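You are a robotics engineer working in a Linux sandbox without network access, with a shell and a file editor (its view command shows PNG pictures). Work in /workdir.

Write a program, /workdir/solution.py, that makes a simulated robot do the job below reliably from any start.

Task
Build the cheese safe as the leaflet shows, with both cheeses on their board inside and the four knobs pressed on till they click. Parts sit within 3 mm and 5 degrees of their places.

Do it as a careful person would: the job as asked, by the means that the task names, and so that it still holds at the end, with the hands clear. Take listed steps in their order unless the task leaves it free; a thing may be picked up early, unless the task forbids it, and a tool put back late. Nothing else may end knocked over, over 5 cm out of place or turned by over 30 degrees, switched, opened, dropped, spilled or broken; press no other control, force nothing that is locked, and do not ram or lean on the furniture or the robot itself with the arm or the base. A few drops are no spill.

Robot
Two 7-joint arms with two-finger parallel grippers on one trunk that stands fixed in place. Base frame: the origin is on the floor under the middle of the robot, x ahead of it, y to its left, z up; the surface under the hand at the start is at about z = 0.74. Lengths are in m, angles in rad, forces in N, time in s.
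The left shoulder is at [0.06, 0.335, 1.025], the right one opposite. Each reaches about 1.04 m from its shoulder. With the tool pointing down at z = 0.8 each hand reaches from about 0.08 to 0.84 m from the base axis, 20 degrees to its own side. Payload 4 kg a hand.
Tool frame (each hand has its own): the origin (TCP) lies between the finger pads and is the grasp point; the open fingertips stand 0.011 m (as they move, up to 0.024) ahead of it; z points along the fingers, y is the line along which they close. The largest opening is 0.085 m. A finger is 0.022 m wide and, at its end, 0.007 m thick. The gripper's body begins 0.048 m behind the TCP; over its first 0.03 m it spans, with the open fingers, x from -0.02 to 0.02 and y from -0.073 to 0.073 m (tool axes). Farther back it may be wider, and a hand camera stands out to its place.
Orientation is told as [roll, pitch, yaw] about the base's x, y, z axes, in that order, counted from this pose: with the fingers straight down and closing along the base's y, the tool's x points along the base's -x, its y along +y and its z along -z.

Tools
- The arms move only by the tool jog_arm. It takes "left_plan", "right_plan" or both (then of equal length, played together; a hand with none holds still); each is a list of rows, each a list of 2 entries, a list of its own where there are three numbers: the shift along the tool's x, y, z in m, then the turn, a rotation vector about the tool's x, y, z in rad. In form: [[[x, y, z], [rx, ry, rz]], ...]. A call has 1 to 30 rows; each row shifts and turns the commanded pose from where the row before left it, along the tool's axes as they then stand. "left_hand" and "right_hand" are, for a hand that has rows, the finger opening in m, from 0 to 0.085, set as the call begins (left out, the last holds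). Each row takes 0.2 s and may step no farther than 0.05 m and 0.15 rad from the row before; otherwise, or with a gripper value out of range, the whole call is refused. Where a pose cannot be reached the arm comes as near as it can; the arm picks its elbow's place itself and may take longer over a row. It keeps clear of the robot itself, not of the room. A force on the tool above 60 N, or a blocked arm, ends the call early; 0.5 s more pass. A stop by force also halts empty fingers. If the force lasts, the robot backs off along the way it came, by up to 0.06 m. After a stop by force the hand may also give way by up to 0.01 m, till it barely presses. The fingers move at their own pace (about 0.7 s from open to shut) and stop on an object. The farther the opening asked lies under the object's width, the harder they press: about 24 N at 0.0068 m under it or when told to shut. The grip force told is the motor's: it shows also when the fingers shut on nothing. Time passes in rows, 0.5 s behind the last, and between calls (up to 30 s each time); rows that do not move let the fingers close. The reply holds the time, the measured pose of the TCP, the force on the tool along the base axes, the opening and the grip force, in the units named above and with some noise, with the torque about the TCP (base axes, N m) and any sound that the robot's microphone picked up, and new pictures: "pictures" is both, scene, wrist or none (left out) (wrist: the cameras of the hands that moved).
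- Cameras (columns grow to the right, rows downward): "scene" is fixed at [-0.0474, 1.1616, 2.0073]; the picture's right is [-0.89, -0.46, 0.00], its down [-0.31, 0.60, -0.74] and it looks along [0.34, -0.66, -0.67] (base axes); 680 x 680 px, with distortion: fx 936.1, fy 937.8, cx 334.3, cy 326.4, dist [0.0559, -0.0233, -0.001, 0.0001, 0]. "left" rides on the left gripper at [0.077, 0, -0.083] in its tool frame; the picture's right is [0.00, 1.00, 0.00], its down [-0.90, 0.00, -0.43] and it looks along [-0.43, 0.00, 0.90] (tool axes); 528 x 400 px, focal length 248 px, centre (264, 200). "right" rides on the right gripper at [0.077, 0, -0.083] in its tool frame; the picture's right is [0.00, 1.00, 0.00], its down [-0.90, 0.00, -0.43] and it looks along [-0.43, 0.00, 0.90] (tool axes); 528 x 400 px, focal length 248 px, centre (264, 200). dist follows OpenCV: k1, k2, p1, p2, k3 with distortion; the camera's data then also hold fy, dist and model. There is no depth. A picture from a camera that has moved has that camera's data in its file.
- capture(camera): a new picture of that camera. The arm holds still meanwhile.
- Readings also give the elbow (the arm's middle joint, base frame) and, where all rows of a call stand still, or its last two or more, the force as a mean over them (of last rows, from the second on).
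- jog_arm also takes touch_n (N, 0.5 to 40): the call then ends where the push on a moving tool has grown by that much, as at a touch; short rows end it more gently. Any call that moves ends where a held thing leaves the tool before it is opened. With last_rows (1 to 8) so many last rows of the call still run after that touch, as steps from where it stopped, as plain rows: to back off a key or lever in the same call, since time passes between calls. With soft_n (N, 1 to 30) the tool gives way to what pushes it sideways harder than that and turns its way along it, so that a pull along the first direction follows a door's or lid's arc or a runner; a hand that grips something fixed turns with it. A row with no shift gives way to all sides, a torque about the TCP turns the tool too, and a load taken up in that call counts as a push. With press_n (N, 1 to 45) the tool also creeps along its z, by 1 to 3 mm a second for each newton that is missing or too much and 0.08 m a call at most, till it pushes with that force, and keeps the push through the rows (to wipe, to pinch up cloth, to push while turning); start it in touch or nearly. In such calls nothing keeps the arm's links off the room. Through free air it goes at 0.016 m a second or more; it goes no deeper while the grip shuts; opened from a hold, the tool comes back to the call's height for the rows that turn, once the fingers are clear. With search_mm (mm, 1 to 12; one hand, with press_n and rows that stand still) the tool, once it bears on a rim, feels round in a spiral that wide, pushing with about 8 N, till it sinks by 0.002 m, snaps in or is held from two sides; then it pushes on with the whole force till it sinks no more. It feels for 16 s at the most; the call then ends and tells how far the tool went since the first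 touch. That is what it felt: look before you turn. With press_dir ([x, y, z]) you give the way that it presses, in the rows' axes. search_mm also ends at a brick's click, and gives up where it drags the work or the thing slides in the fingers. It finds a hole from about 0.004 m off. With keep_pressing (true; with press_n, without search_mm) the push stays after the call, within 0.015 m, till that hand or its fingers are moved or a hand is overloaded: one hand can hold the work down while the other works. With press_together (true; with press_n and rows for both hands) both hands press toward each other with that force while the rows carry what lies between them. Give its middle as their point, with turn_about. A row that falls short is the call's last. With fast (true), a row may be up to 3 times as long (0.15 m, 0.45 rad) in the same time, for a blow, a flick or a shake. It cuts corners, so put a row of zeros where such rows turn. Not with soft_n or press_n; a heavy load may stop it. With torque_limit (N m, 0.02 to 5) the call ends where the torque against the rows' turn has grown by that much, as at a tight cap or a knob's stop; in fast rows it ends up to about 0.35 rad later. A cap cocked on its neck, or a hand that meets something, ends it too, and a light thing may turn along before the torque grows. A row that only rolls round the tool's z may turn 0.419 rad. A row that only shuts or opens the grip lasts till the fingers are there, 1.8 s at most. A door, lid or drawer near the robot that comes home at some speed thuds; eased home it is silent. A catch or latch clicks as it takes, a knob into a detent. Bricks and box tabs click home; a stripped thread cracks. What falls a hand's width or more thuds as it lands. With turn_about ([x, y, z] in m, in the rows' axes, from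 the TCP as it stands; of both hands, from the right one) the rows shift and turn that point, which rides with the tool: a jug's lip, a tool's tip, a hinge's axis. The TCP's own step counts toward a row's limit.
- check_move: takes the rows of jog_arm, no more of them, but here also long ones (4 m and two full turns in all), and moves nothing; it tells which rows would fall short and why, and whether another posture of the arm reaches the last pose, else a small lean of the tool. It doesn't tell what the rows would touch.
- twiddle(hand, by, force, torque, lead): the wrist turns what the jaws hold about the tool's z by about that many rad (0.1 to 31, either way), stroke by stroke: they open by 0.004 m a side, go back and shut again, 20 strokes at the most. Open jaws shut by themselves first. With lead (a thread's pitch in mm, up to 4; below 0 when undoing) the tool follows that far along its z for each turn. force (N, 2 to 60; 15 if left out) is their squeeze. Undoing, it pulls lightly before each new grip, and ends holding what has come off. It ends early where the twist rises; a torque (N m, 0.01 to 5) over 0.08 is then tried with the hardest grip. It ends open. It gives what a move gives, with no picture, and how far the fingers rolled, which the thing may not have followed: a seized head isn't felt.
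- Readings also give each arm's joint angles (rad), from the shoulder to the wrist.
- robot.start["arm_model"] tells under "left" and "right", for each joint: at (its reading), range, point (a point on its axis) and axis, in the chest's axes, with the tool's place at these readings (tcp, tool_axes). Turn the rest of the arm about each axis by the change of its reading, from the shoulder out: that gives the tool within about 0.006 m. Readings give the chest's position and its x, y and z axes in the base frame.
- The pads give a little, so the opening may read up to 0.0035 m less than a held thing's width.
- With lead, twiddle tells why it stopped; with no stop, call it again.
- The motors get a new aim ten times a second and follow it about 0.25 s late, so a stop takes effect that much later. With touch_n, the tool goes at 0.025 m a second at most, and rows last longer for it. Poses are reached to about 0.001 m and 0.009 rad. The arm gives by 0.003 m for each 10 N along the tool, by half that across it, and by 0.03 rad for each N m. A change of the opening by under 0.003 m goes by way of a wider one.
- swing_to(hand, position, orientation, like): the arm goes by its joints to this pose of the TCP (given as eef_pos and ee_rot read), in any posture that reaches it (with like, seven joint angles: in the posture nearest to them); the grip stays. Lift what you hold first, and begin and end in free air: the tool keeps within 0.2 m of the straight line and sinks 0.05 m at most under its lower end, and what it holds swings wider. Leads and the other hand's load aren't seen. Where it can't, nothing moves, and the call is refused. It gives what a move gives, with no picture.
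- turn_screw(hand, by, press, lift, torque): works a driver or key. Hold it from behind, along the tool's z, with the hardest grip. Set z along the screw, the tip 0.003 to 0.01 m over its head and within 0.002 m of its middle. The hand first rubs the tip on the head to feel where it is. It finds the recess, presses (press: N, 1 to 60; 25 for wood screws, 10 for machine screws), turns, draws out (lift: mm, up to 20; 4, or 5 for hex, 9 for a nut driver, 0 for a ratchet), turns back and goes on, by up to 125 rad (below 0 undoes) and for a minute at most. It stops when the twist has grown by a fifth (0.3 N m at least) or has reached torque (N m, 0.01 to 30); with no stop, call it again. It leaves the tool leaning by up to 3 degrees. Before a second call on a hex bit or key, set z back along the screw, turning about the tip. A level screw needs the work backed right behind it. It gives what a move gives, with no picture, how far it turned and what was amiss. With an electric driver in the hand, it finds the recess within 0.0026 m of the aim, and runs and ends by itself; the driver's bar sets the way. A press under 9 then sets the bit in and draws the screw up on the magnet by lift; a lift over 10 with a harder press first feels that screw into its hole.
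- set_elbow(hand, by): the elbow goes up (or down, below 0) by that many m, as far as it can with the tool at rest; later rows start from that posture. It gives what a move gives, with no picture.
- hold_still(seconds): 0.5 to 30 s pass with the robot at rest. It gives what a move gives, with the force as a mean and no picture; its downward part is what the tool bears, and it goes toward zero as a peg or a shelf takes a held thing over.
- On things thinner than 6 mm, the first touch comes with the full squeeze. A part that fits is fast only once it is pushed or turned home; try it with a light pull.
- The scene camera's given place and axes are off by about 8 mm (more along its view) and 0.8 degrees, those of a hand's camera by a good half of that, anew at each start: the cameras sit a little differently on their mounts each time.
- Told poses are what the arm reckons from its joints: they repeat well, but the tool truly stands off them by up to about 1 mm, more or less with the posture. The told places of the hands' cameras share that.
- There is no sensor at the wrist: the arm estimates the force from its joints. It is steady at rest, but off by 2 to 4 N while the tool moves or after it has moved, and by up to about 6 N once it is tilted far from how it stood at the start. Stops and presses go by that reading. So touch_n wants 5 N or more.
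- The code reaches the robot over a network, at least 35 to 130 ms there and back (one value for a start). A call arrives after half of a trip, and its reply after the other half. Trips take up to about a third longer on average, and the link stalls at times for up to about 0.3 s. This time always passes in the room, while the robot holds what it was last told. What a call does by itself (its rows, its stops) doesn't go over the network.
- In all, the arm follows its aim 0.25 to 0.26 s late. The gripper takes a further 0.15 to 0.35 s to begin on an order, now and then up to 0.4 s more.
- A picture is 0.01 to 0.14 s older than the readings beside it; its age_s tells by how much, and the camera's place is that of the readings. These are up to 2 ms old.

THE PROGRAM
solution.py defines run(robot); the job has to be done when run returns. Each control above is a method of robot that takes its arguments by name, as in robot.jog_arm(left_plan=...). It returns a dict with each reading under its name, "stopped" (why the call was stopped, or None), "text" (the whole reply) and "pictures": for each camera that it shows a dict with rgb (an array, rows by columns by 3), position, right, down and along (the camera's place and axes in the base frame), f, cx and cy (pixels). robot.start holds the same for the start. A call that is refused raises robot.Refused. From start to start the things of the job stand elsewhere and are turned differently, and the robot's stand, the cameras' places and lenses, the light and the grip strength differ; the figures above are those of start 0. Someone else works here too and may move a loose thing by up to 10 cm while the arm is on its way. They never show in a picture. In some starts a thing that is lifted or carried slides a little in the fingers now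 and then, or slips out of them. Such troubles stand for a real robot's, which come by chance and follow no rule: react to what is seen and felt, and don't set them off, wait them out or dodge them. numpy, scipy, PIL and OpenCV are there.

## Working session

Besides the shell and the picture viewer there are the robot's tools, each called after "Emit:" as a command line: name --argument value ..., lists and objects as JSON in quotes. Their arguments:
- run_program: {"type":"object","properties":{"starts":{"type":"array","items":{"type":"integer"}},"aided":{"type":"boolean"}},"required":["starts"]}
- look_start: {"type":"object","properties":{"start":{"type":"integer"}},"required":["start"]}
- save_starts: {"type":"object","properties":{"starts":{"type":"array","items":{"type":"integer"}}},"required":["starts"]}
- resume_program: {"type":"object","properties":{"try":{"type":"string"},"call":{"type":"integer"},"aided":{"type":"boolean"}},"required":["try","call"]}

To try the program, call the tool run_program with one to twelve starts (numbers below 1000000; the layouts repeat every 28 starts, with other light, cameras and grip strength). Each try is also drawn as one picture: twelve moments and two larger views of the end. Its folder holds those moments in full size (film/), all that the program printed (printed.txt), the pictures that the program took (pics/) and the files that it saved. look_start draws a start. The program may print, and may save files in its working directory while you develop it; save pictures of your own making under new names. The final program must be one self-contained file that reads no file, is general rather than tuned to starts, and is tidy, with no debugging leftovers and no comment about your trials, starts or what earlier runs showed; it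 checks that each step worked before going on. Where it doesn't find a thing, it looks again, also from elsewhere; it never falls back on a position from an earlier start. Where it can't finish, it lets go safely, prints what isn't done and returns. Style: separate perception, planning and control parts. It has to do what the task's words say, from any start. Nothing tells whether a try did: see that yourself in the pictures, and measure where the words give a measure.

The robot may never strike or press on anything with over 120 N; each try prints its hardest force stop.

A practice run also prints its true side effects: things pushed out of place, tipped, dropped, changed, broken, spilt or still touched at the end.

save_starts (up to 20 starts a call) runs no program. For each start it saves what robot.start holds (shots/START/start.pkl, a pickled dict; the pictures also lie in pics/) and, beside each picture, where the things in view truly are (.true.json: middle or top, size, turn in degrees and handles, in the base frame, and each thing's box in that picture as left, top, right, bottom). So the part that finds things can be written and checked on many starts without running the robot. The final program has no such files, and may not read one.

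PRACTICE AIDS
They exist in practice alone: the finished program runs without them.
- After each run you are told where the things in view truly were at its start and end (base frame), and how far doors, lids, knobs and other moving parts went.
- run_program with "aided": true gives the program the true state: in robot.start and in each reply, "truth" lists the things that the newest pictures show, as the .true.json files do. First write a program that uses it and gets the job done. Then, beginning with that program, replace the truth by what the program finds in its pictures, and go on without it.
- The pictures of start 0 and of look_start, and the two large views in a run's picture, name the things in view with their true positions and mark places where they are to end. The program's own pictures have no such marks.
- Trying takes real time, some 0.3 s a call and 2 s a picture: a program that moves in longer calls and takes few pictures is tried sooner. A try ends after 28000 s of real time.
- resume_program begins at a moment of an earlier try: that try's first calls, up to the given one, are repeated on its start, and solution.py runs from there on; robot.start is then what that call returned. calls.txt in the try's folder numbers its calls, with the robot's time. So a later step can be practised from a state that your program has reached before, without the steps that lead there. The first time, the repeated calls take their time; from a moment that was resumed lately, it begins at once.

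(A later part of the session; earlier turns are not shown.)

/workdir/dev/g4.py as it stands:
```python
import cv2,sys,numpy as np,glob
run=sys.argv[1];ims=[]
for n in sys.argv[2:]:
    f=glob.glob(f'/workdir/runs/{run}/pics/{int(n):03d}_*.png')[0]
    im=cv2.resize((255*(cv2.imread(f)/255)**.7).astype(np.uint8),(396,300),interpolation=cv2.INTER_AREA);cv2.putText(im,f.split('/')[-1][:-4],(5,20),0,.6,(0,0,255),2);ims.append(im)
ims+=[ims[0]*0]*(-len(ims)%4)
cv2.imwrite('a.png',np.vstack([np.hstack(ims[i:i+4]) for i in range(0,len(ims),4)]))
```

```bash
cd /workdir/dev; python g4.py 045_start338 442 448 455 462 466 472 479 483 487 494 498 503 509 515 520 530 536 544 550 554 558 564 571 575; cp a.png a1.png; python g4.py 045_start338 582 589 593 599 602 607 609 615 619 625 629 637 643 649 669 675 ; cp a.png a2.png; sed -n 640,700p src/60_job.py; sed -n 1,205p src/60_job.py
```

```text
                print(f"{mishap}; looking again")
                for thing in self.bench.things:
                    if thing.astray:
                        self.search(thing)
                if seat.tries % 4 == 0:
                    self.survey(self.bench.review)
                self.take_stock()
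        self.tidy()


def run(robot):
    builder = Builder(robot)
    try:
        builder.build()
    except Exception as trouble:
        print(f"stopping: {trouble}")
    for arm in (builder.helper, builder.arm):
        with suppress(Mishap):
            builder.park(arm)
    left = [seat.name for seat in builder.open_seats] if builder.seats else list(PARTS)
    print("not in place: " + ", ".join(left) if left else "the cheese safe is built")


# ======================================================================================
# The job
# ======================================================================================

class Worker:
    """Both arms at the bench: getting about, and finding things."""

    SURVEYS = ((((0.62, 0.06, 1.12), 0, 25), ((0.66, 0.02, 1.04), -90, 10),
                ((0.62, -0.04, 1.02), 90, 10), ((0.56, -0.12, 1.02), -140, 0)),
               (((0.56, 0.22, 1.06), -20, 15), ((0.68, -0.1, 1.04), 10, 20),
                ((0.5, 0.05, 1.04), 140, 0), ((0.46, -0.05, 1.04), -60, 5)))

    def __init__(self, robot):
        self.arms = [Arm(robot, "left"), Arm(robot, "right")]
        self.arm, self.helper = self.arms
        self.bench = Bench()
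        self.planner = Planner(self.bench)
        self.load = None
        self.watched = None

    @property
    def free_air(self):
        """The height from which on a hand may swing."""
        return self.bench.height + (0.33 if self.load else 0.25)

    def rise(self, arm, height):
        if height - arm.aim[2, 3] > 5 * MM:
            arm.lift(height - arm.aim[2, 3], rest=0)

    def park(self, arm):
        place = hand_pose((0.36, arm.outward * 0.56, 1.08), arm.outward * 0.6)
        if gap(arm.tool, place)[0] > 0.02:
            self.rise(arm, self.bench.height + 0.25)
            arm.swing(place)

    def use(self, arm):
        """Makes room for one arm by parking the other."""
        if self.watched:
            self.park(self.helper)
        self.arm, self.helper = self.arms if arm is self.arms[0] else self.arms[::-1]
        self.watched = None
        self.park(self.helper)

    def carry(self):
        """Brings the model of the held thing along with the hand, if it is still there."""
        if self.load:
            thing, hold, grip, _ = self.load
            thing.pose = self.arm.tool @ hold
            if not self.arm.holds(grip.width):
                self.load = None
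                thing.pose = shifted(thing.pose, (self.bench.height - thing.skin[:, 2].min()) * Z)
                raise Mishap(f"the {thing.name} fell out of the fingers", thing)

    def move(self, *path, **options):
        """Follows a path on which nothing should be met."""
        arrived = self.arm.follow(*path, **options)
        self.carry()
        if not arrived:
            raise Mishap(f"the {self.arm.side} arm was stopped on its way")

    def cross(self, end, opening=None, look=False):
        """Goes over all things till the hand is above a pose; gives the rest of the way down."""
        arm = self.arm
        spread = round(opening or arm.opening, 3)
        route = self.planner.route(arm.linkage, arm.angles, arm.aim, end, spread, self.load)
        if route is None or not self.load and abs(arm.angles[2]) > 0.35:
            if gateway := self.planner.gateway(arm.linkage, end, self.free_air, spread, self.load):
                self.rise(arm, self.free_air)
                self.carry()
                arm.swing(gateway[0])
                route = gateway[1]
        if route is None:
            raise Mishap(f"there is no way for the {arm.side} arm")
        self.move(*route[0], opening=opening, pace=0.026 if self.load else 0.048, look=look)
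        return route[1]

    def travel(self, end, opening=None):
        """Goes over all things to a pose, feeling its way down, and looks from there."""
        self.move(*self.cross(end, opening), touch_n=12, look=True)

    def overview(self, survey):
        """Pictures of the whole table, from both hands."""
        views = []
        for arm, middle in zip(self.arms, (0.15, -0.3)):
            self.use(arm)
            self.rise(arm, self.free_air)
            for (x, y, z), heading, pitch in survey:
                arm.swing(hand_pose((x, middle + arm.outward * y, z), arm.outward * heading * DEG, pitch * DEG))
                views.append(arm.look())
        return views

    def survey(self, study):
        """Has a method of the bench study the whole table, from more sides if it misses something."""
        views = []
        for survey in self.SURVEYS:
            views += self.overview(survey)
            missing = study(views)
            if not missing:
                return
        raise Mishap("not found: " + ", ".join(missing))

    def look_round(self, thing, spot):
        """Studies the table round a spot from several sides."""
        views = []
        for arm, lookout in self.planner.lookouts(self.arms, thing, spot):
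            with suppress(Mishap):
                self.use(arm)
                self.travel(lookout, 0.085)
                views.append(arm.view)
        if views:
            self.bench.review(views, 0.15)

    def comb(self, thing):
        """Searches the whole table for a thing: from above, where it was glimpsed, and in the nooks."""
        with suppress(Mishap):
            self.survey(self.bench.review)
        for spot in [point for point, _ in thing.glimpses[-1:]] + self.planner.nooks():
            if thing.astray:
                self.look_round(thing, spot)
        if thing.astray:
            raise Mishap(f"the {thing.name} is nowhere to be found")

    def search(self, thing):
        """Looks for a thing that has been moved or dropped: from round about, and else all over the table.

        What is found from afar is looked at again from nearby.
        """
        spots = []
        while len(spots) < 4 and all(np.linalg.norm((thing.centre - spot)[:2]) > 0.05 for spot in spots):
            spots.append(thing.centre)
            thing.astray, thing.mirages = True, ()
            self.look_round(thing, thing.centre)
            if thing.astray:
                thing.mirages = spots[1:]
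                self.comb(thing)

    def see(self, thing):
        """Updates a thing, and what it stands in, from the last view, in which it has to be about where it was."""
        if thing.holder:
            self.see(thing.holder)
        found = self.bench.track(thing, [self.arm.view])
        if found.bad:
            raise Mishap(f"the {thing.name} isn't where it was", thing)
        thing.astray = False
        return found

    def watch(self, seat):
        """Has the other arm look at a seat from the side."""
        if seat.carrier and not self.watched:
            point = apply(seat.goal, PARTS[seat.name].centre) + 0.75 * seat.hover * Z
            for post in self.planner.watchposts(self.helper, self.arm, point)[:5]:
                with suppress(Mishap):
                    self.helper.swing(post)
                    self.watched = seat.carrier
                    return

    def views(self):
        """The last view, and one from the arm that watches, made to agree with it on where the carrier stands."""
        if self.watched:
            side = self.helper.look()
            found = self.bench.discord(self.watched, side)
            if found.good:
                side.told = inverse(found.change) @ side.told
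                return [self.arm.view, side]
        return [self.arm.view]


class Handler(Worker):
    """Takes things up and puts them into seats."""

    def reach(self, pick):
        """Brings the open fingers round a thing."""
        arm, thing, grip = pick.arm, pick.thing, pick.grip
        way = lane(thing.pose @ grip.onset)

        def grasp(rise=0.0):
            return arm.linkage.eased(shifted(thing.pose @ grip.onset, rise * way))

        def check(close):
            planned = grasp()
            self.see(thing)
            if thing.shape is POST and not close:
                self.bench.face_grooves(thing, [arm.view])
            if thing.shape is CHEESE and close and not (thing.fallen or thing.fumbles):
                self.bench.face_top(thing, arm.view)
            if np.greater(gap(planned, grasp()), ((4 if close else 12) * MM, 20 * DEG)).any():
                raise Mishap(f"the {thing.name} stands otherwise than was thought")

        above = np.max((thing.skin - (thing.pose @ grip.pads)[:3, 3]) @ way) + 35 * MM
        self.use(arm)
        self.travel(grasp(above), grip.opening)
        check(close=False)
        arm.follow(grasp(above - 20 * MM), rest=0)
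        if arm.follow(grasp(), touch_n=10, look=True):
            check(close=True)
            if gap(arm.tool, grasp())[0] > 1.5 * MM:
                arm.follow(arm.corrected(grasp()))
        elif not thing.fallen or gap(arm.tool, grasp())[0] > 4 * MM:
            arm.follow(shifted(arm.aim, above * way))
            raise Mishap(f"the hand met something at the {thing.name}", thing)
        else:
            arm.follow(shifted(arm.aim, 1.5 * MM * way))
```

View /workdir/dev/a1.png

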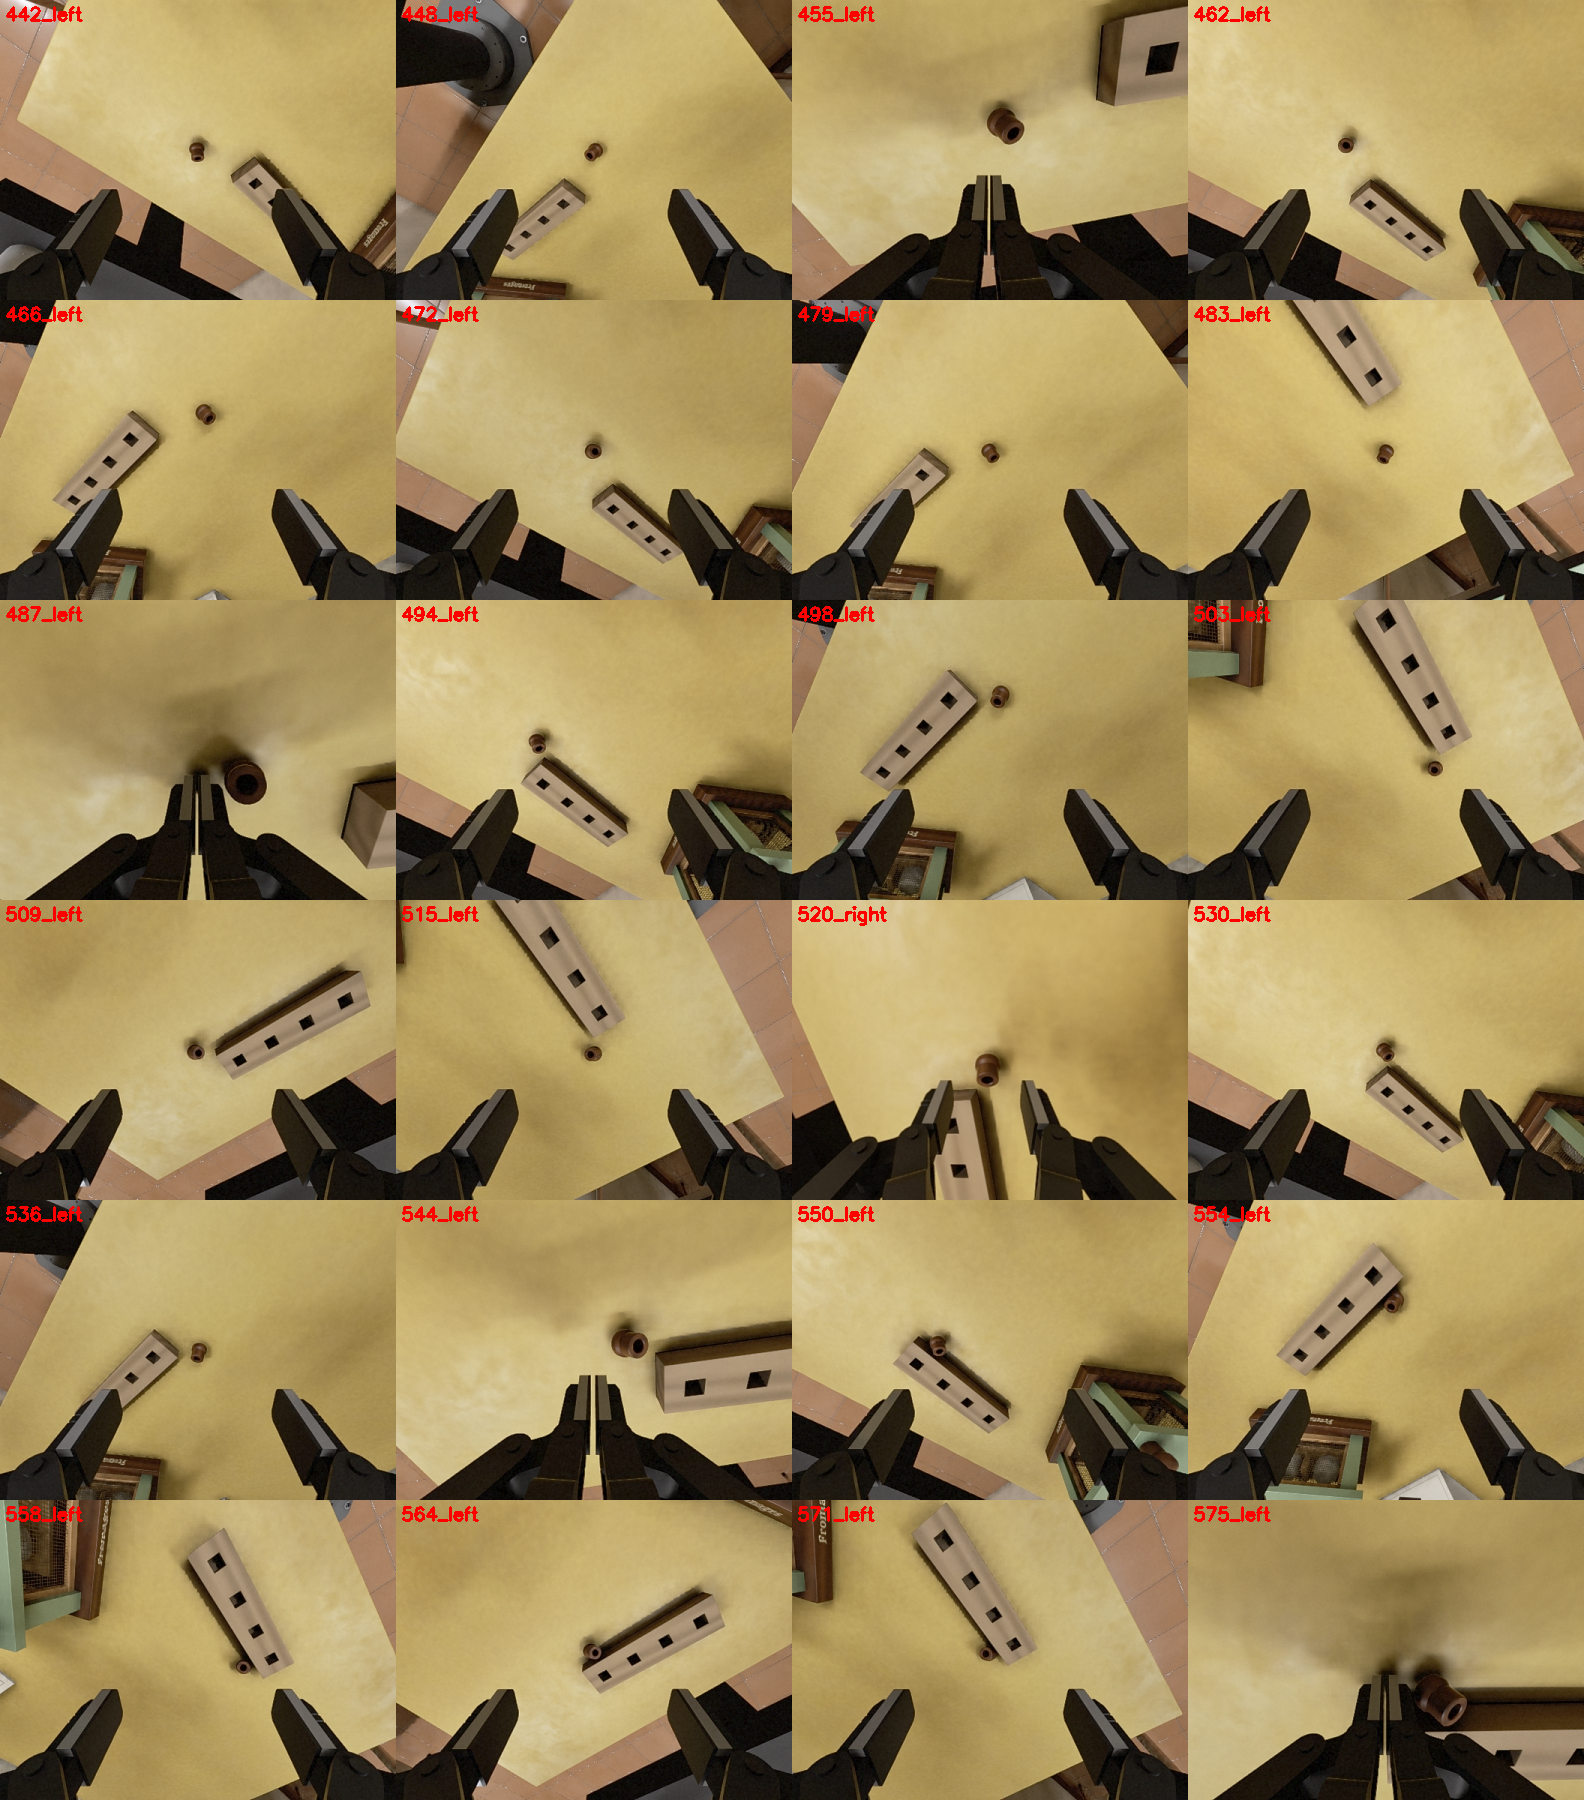

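View /workdir/dev/a2.png

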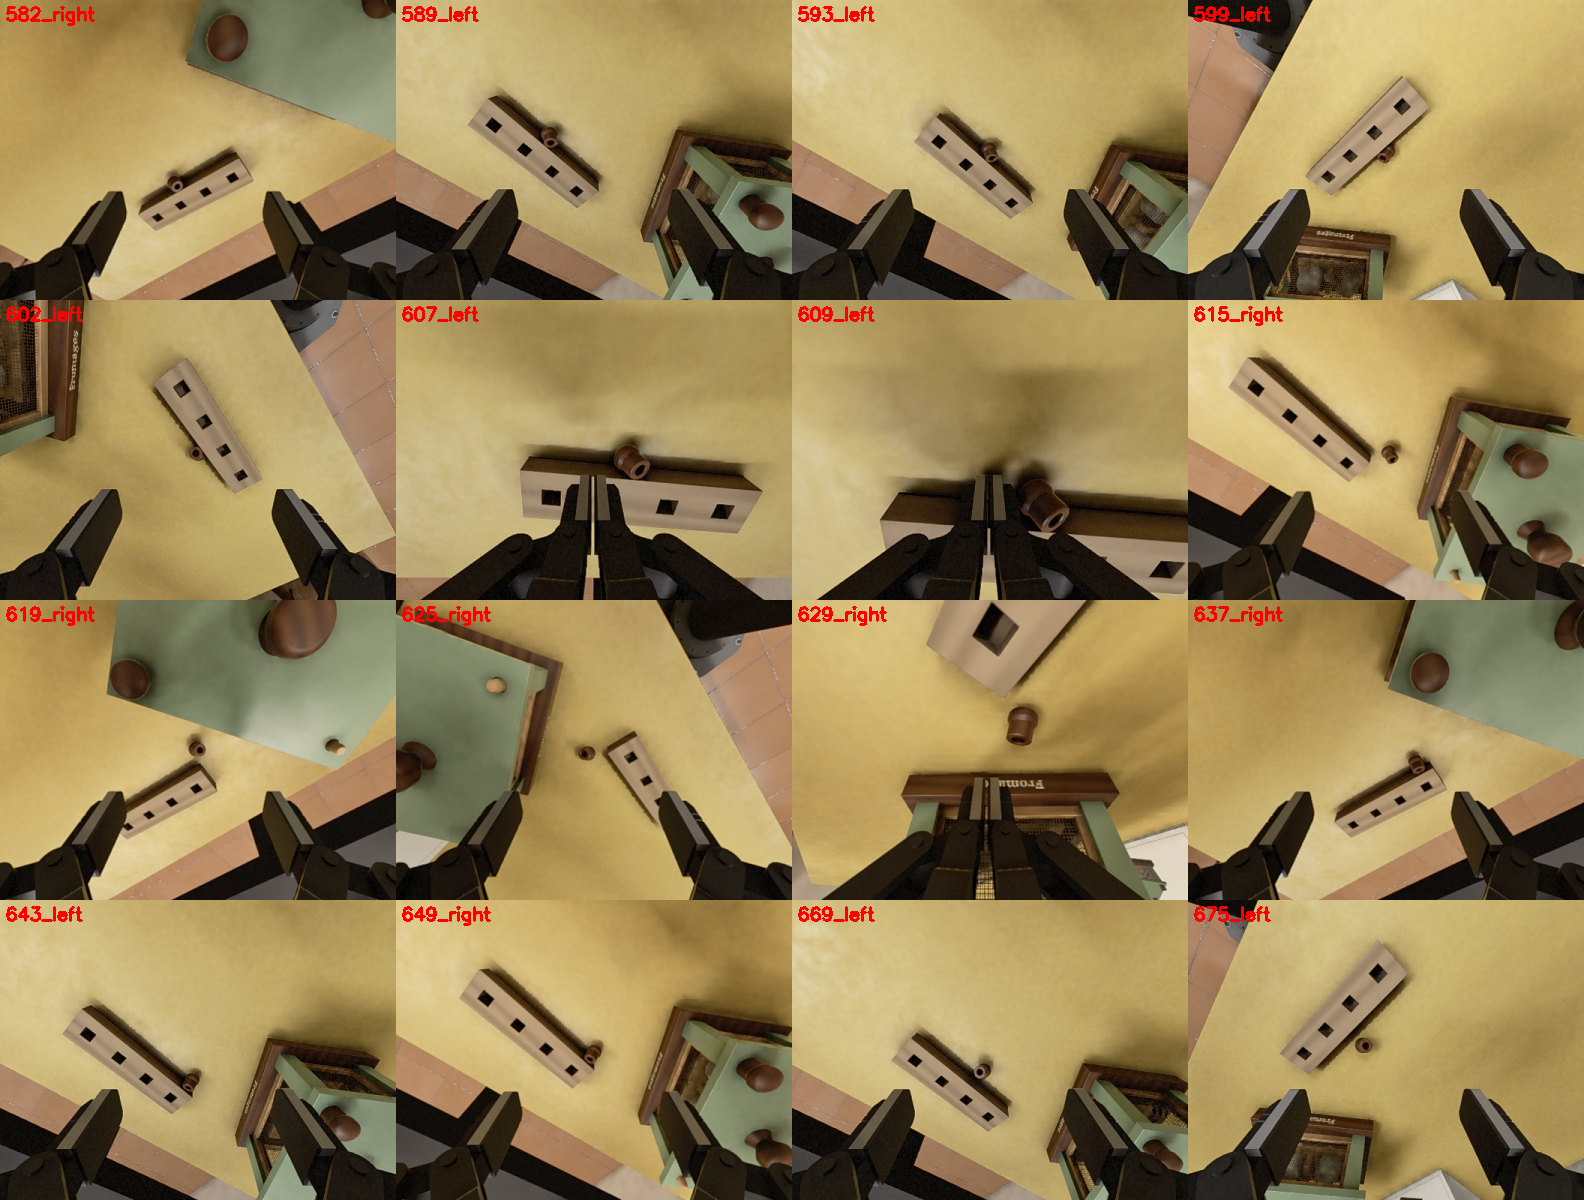

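```bash
cd /workdir/dev; grep -n "    def \|^def \|^class " src/45_planner.py; awk '/def rescue\(/,/def stowage\(/' src/45_planner.py | head -120; cat k5.py | head -80
```

```text
4:class Grip:
17:    def tool(self):
21:    def steep(self):
26:    def onset(self):
34:def pads_in_tool(width):
38:def along_pads(change):
44:class Handling:
54:    def spread(self, heights, pitches, back=0.0):
63:    def crosswise(self, *heights):
69:    def grips(self):
74:    def rescues(self):
95:    def relays(self):
112:class Seat:
124:    def drawn(self):
129:    def goal(self):
142:    def spins(self):
148:    def spun(self, spin):
153:    def depth(self):
160:    def hover(self):
164:    def holds(self, part, distance=2.5 * MM, angle=4 * DEG):
171:    def taken_by(self, part):
176:def leaflet_seats(base):
178:    def seat(name, x, y, z, yaw=0.0, guides=()):
181:    def panel(name, index):
196:class Pick:
205:class Transfer(Pick):
213:class Load(NamedTuple):
221:    def actual(self):
227:class Relief:
233:    def __init__(self, floor, points, margin):
239:    def cells(self, points):
242:    def depth(self, points):
247:class Paths:
253:    def __init__(self, bench):
256:    def points(self, *without):
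259:    def relief(self, *without):
262:    def route(self, linkage, angles, start, end, opening, load=None):
271:        def height(tool):
293:    def gateway(self, linkage, end, height, opening, load=None):
304:    def nooks(self):
311:    def lookouts(self, arms, thing, spot):
322:    def watchposts(self, watcher, worker, point):
336:class Planner(Paths):
342:    def strain(self, linkage, tools, rise, lean=0.0):
354:    def taking(self, arm, thing, grips):
359:    def setting(self, arm, seat, grips, hover):
365:    def crowding(self, arm, thing, place, grip, rise, holder):
383:    def hollow(self, points, pads):
388:    def transfer(self, arms, things, seat, grips, hover=None):
396:        def crowding(option, place, rise, holder):
412:    def allows(self, plan, grip):
418:    def picks(self, arm, thing, grips):
425:    def placings(self, arm, thing, seat, grips):
427:        def placing(row, column):
436:    def meeting(self, giver, taker):
463:    def handover(self, arms, thing, seat):
474:    def rack_seats(self, thing):
481:    def table_seats(self, thing, attitude):
499:    def stowage(self, arm, load):
509:    def detour(self, arms, plan):
521:    def first_move(self, arms, thing, seat, relays=3):
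548:    def rescue(self, arms, thing, seat):
563:    def runs(self, carrier, longest, step=15):
567:        def leeway(shift):
577:    def nudges(self, thing, way):
596:    def poke(self, arms, thing):
603:        def awkwardness(shift):
610:        def pushes(run):
626:    def rack_pick(self, arms, rack, shift):
636:    def base_shift(self, arms, base, seats):
641:        def hardest(shift):
650:    def way_clearing(self, arms, things, seat, racks):
652:        def cost(rack, shift):
667:    def neighbours(self, thing):
674:    def removal(self, arms, part, point):
680:    def retreat(self, carrier, point):
686:def first(results):
691:def easiest(options, count=10):
    def rescue(self, arms, thing, seat):
        """The first move for a thing that lies about, whichever way up it is best regarded; or None.

        A cheese is left upside down only where it can't be turned over.
        """
        plans = []
        for label in (thing.pose, thing.pose @ thing.shape.flip)[:1 + (thing.shape.reversible and thing.fallen)]:
            with thing.supposed(label):
                if plan := self.first_move(arms, thing, seat):
                    plans.append((plan.cost + 2 * (plan.seat is not seat) + tilt_of(plan.seat.goal), label, plan))
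            if plans and thing.shape is CHEESE:
                break
        _, thing.pose, plan = min(plans, key=lambda entry: entry[0], default=(0, thing.pose, None))
        return plan

    def runs(self, carrier, longest, step=15):
        """For each way in which a thing can slide freely over the table, its shifts by 1, 2, ... cm."""
        points = self.points(*self.bench.stack(carrier))

        def leeway(shift):
            place = shifted(carrier.pose, shift)
            margins = map(self.bench.margin, apply(place, box_corners(carrier.shape.boxes[0])))
            return min(box_distance(carrier.shape.boxes, apply(inverse(place), points)), *margins)

        least, lengths = min(12 * MM, leeway(0 * X) - MM), np.arange(0.01, longest + MM, 0.01)
        runs = (np.outer(lengths, turn(angle * DEG * Z) @ X) for angle in range(0, 360, step))
        runs = (list(itertools.takewhile(lambda shift: leeway(shift) > least, run)) for run in runs)
        return [run for run in runs if run]

    def nudges(self, thing, way):
        """Where shut fingers may be set down to move a thing that way.

        That is on a flat panel's gauze, and else behind the thing, a little toward its more open side.
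        """
        dragged = "panel" in thing.name and abs(thing.pose[2, 1]) > 0.8
        if dragged:
            along = way @ thing.pose[:3, :3] * (X + Z)
            inside = np.min((thing.shape.size / 2 - 25 * MM)[::2] / (np.abs(along[::2]) + 1e-9))
            spot = apply(thing.pose, thing.shape.centre + inside * along) + 3 * MM * Z
        else:
            spot = thing.centre + way * (np.min((thing.skin - thing.centre) @ way) - 18 * MM)
            spot[2] = thing.skin[:, 2].min()
            side, offsets = np.cross(Z, way), spot - self.points(thing)
            spot += np.copysign(5 * MM, side @ offsets[np.linalg.norm(offsets, axis=1).argmin()]) * side
        tools = [hand_pose(spot + (4 + 10 * np.cos(pitch) + 11 * abs(np.sin(pitch))) * MM * Z, heading, pitch)
                 for heading in np.arange(0, 360, 15) * DEG for pitch in np.arange(-54, 55, 18) * DEG]
        return [Grip(inverse(thing.pose) @ tool, 0, 2 * MM, outward=int(dragged)) for tool in tools]

    def poke(self, arms, thing):
        """How shut fingers can get a thing that no grip takes into the open: their pick and the shift; or None.

        It has to be better off there, unless it has been fumbled where it lies.
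        """
        points, floor = self.points(thing), thing.skin[:, 2].min()

        def awkwardness(shift):
            spot = (thing.centre + shift)[:2]
            room = np.min(np.linalg.norm(points[:, :2] - spot, axis=1) - 0.4 * (points[:, 2] - floor))
            room = min(room - thing.shape.radii.max(), 0.03)
            beyond = max(min(np.linalg.norm(spot - arm.linkage.shoulder[:2]) for arm in arms) - 0.7, 0)
            return np.linalg.norm(spot - (0.55, 0)) + 12 * beyond - 8 * room - 2 * min(self.bench.margin(spot), 0.1)

        def pushes(run):
            way = unit(run[0])
            for pick in itertools.chain(*(self.picks(arm, thing, self.nudges(thing, way)) for arm in arms)):
                for shift in run[1:]:
                    place = shifted(thing.pose, shift + 10 * MM * way)
                    if np.isinf(self.crowding(pick.arm, thing, place, pick.grip, 0, None)):
                        break
                    if thing.fumbles or awkwardness(shift) < awkwardness(0 * X) - 0.03:
                        yield awkwardness(shift) + 0.03 * pick.cost, pick, shift

        best, rated = (np.inf, None, None), [(min(map(awkwardness, run)), run) for run in self.runs(thing, 0.12, 5)]
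        for least, run in sorted(rated, key=lambda entry: entry[0]):
            if least < best[0] - 0.03:
                best = min([best, *pushes(run)], key=lambda push: push[0])
        return best[1] and best[1:]

    def rack_pick(self, arms, rack, shift):
        """How to take the empty post rack by its sides, so as to slide it that far; or None."""
        grips = [replace(grip, pads=shifted(grip.pads, along * X), cost=abs(along))
                 for along in (0, -0.06, 0.06) for grip in HANDLING[rack.name].grips]
        there, picks = shifted(rack.pose, shift), [pick for arm in arms for pick in self.picks(arm, rack, grips)]
        for pick in picks:
            pick.cost += self.strain(pick.arm.linkage, there @ pick.grip.tool, self.DRAW)
            pick.cost += self.crowding(pick.arm, rack, there, pick.grip, 0, None)
        return first(easiest(picks, len(picks)))

    def base_shift(self, arms, base, seats):
        """How to slide the base so that the arms can fill all the seats; no shift where they can as it stands."""
        tools = [np.array([seat.spun(spin) for spin in seat.spins])[:, None]
                 @ np.array([grip.tool for grip in HANDLING[seat.name].grips]) for seat in seats]

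        def hardest(shift):
            return max(min(self.strain(arm.linkage, pose(shift) @ poses, seat.hover).min() for arm in arms)
                       for seat, poses in zip(seats, tools))

        if hardest(0 * X) < 0.45:
            return 0 * X
        nearer = [shift for run in self.runs(base, 0.16) for shift in run if shift[0] < 0]
        return min([0 * X, *nearer], key=lambda shift: min(hardest(shift), 9) + 2 * np.linalg.norm(shift))

    def way_clearing(self, arms, things, seat, racks):
        """A rack and a shift of it after which one of the things can be brought to the seat with ease; or None."""
        def cost(rack, shift):
            self.bench.move(rack, pose(shift))
            plans = (self.first_move(arms, thing, seat, int(thing.fallen)) for thing in things)
            least = min((plan.cost for plan in plans if plan), default=np.inf)
            self.bench.move(rack, pose(-shift))
            return least

        near = [rack for rack in racks if min(np.linalg.norm(thing.centre - rack.centre) for thing in things) < 0.3]
        for steps in (4, 7, 10):
            options = [(cost(rack, run[-1]), rack, run[-1]) for rack in near for run in self.runs(rack, steps / 100)
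                       if len(run) == steps]
            if options := [option for option in options if np.isfinite(option[0])]:
                return min(options, key=lambda option: option[0])[1:]
        return None

    def neighbours(self, thing):
# like k1, but what is dropped rolls on till it lies against something
from k1 import *
import k1
_drop=k1.drop
def drop(J,thing,spot,rng):
    B=J.bench
    for _ in range(40):
        _drop(J,thing,spot,rng);way=turn(rng.uniform(0,6.3)*Z)@X;others=[t for t in B.things if t is not thing and np.linalg.norm(t.centre-thing.centre)<.45]
        for d in np.arange(0,.14,.002):
            Q=shifted(thing.pose,(d+.002)*way);pts=apply(Q,thing.shape.skin)
            if B.margin(apply(Q,thing.shape.centre)[:2])<.02: break
            if any(box_distance(t.shape.boxes,apply(inverse(t.pose),pts))<.5*MM for t in others):
                thing.pose=shifted(thing.pose,d*way);return
k1.drop=drop
if __name__=='__main__':
    names=sys.argv[1].split(',');out=[]
    for s in map(int,sys.argv[3:]): out+=trial(s,int(sys.argv[2])*100+s,names)
    for n in PARTS:
        r=[x for x in out if x[0]==n]
        if r: print(n,sum(x[1] for x in r),'/',len(r),'steps',np.bincount([x[2] for x in r if x[1]]))
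```

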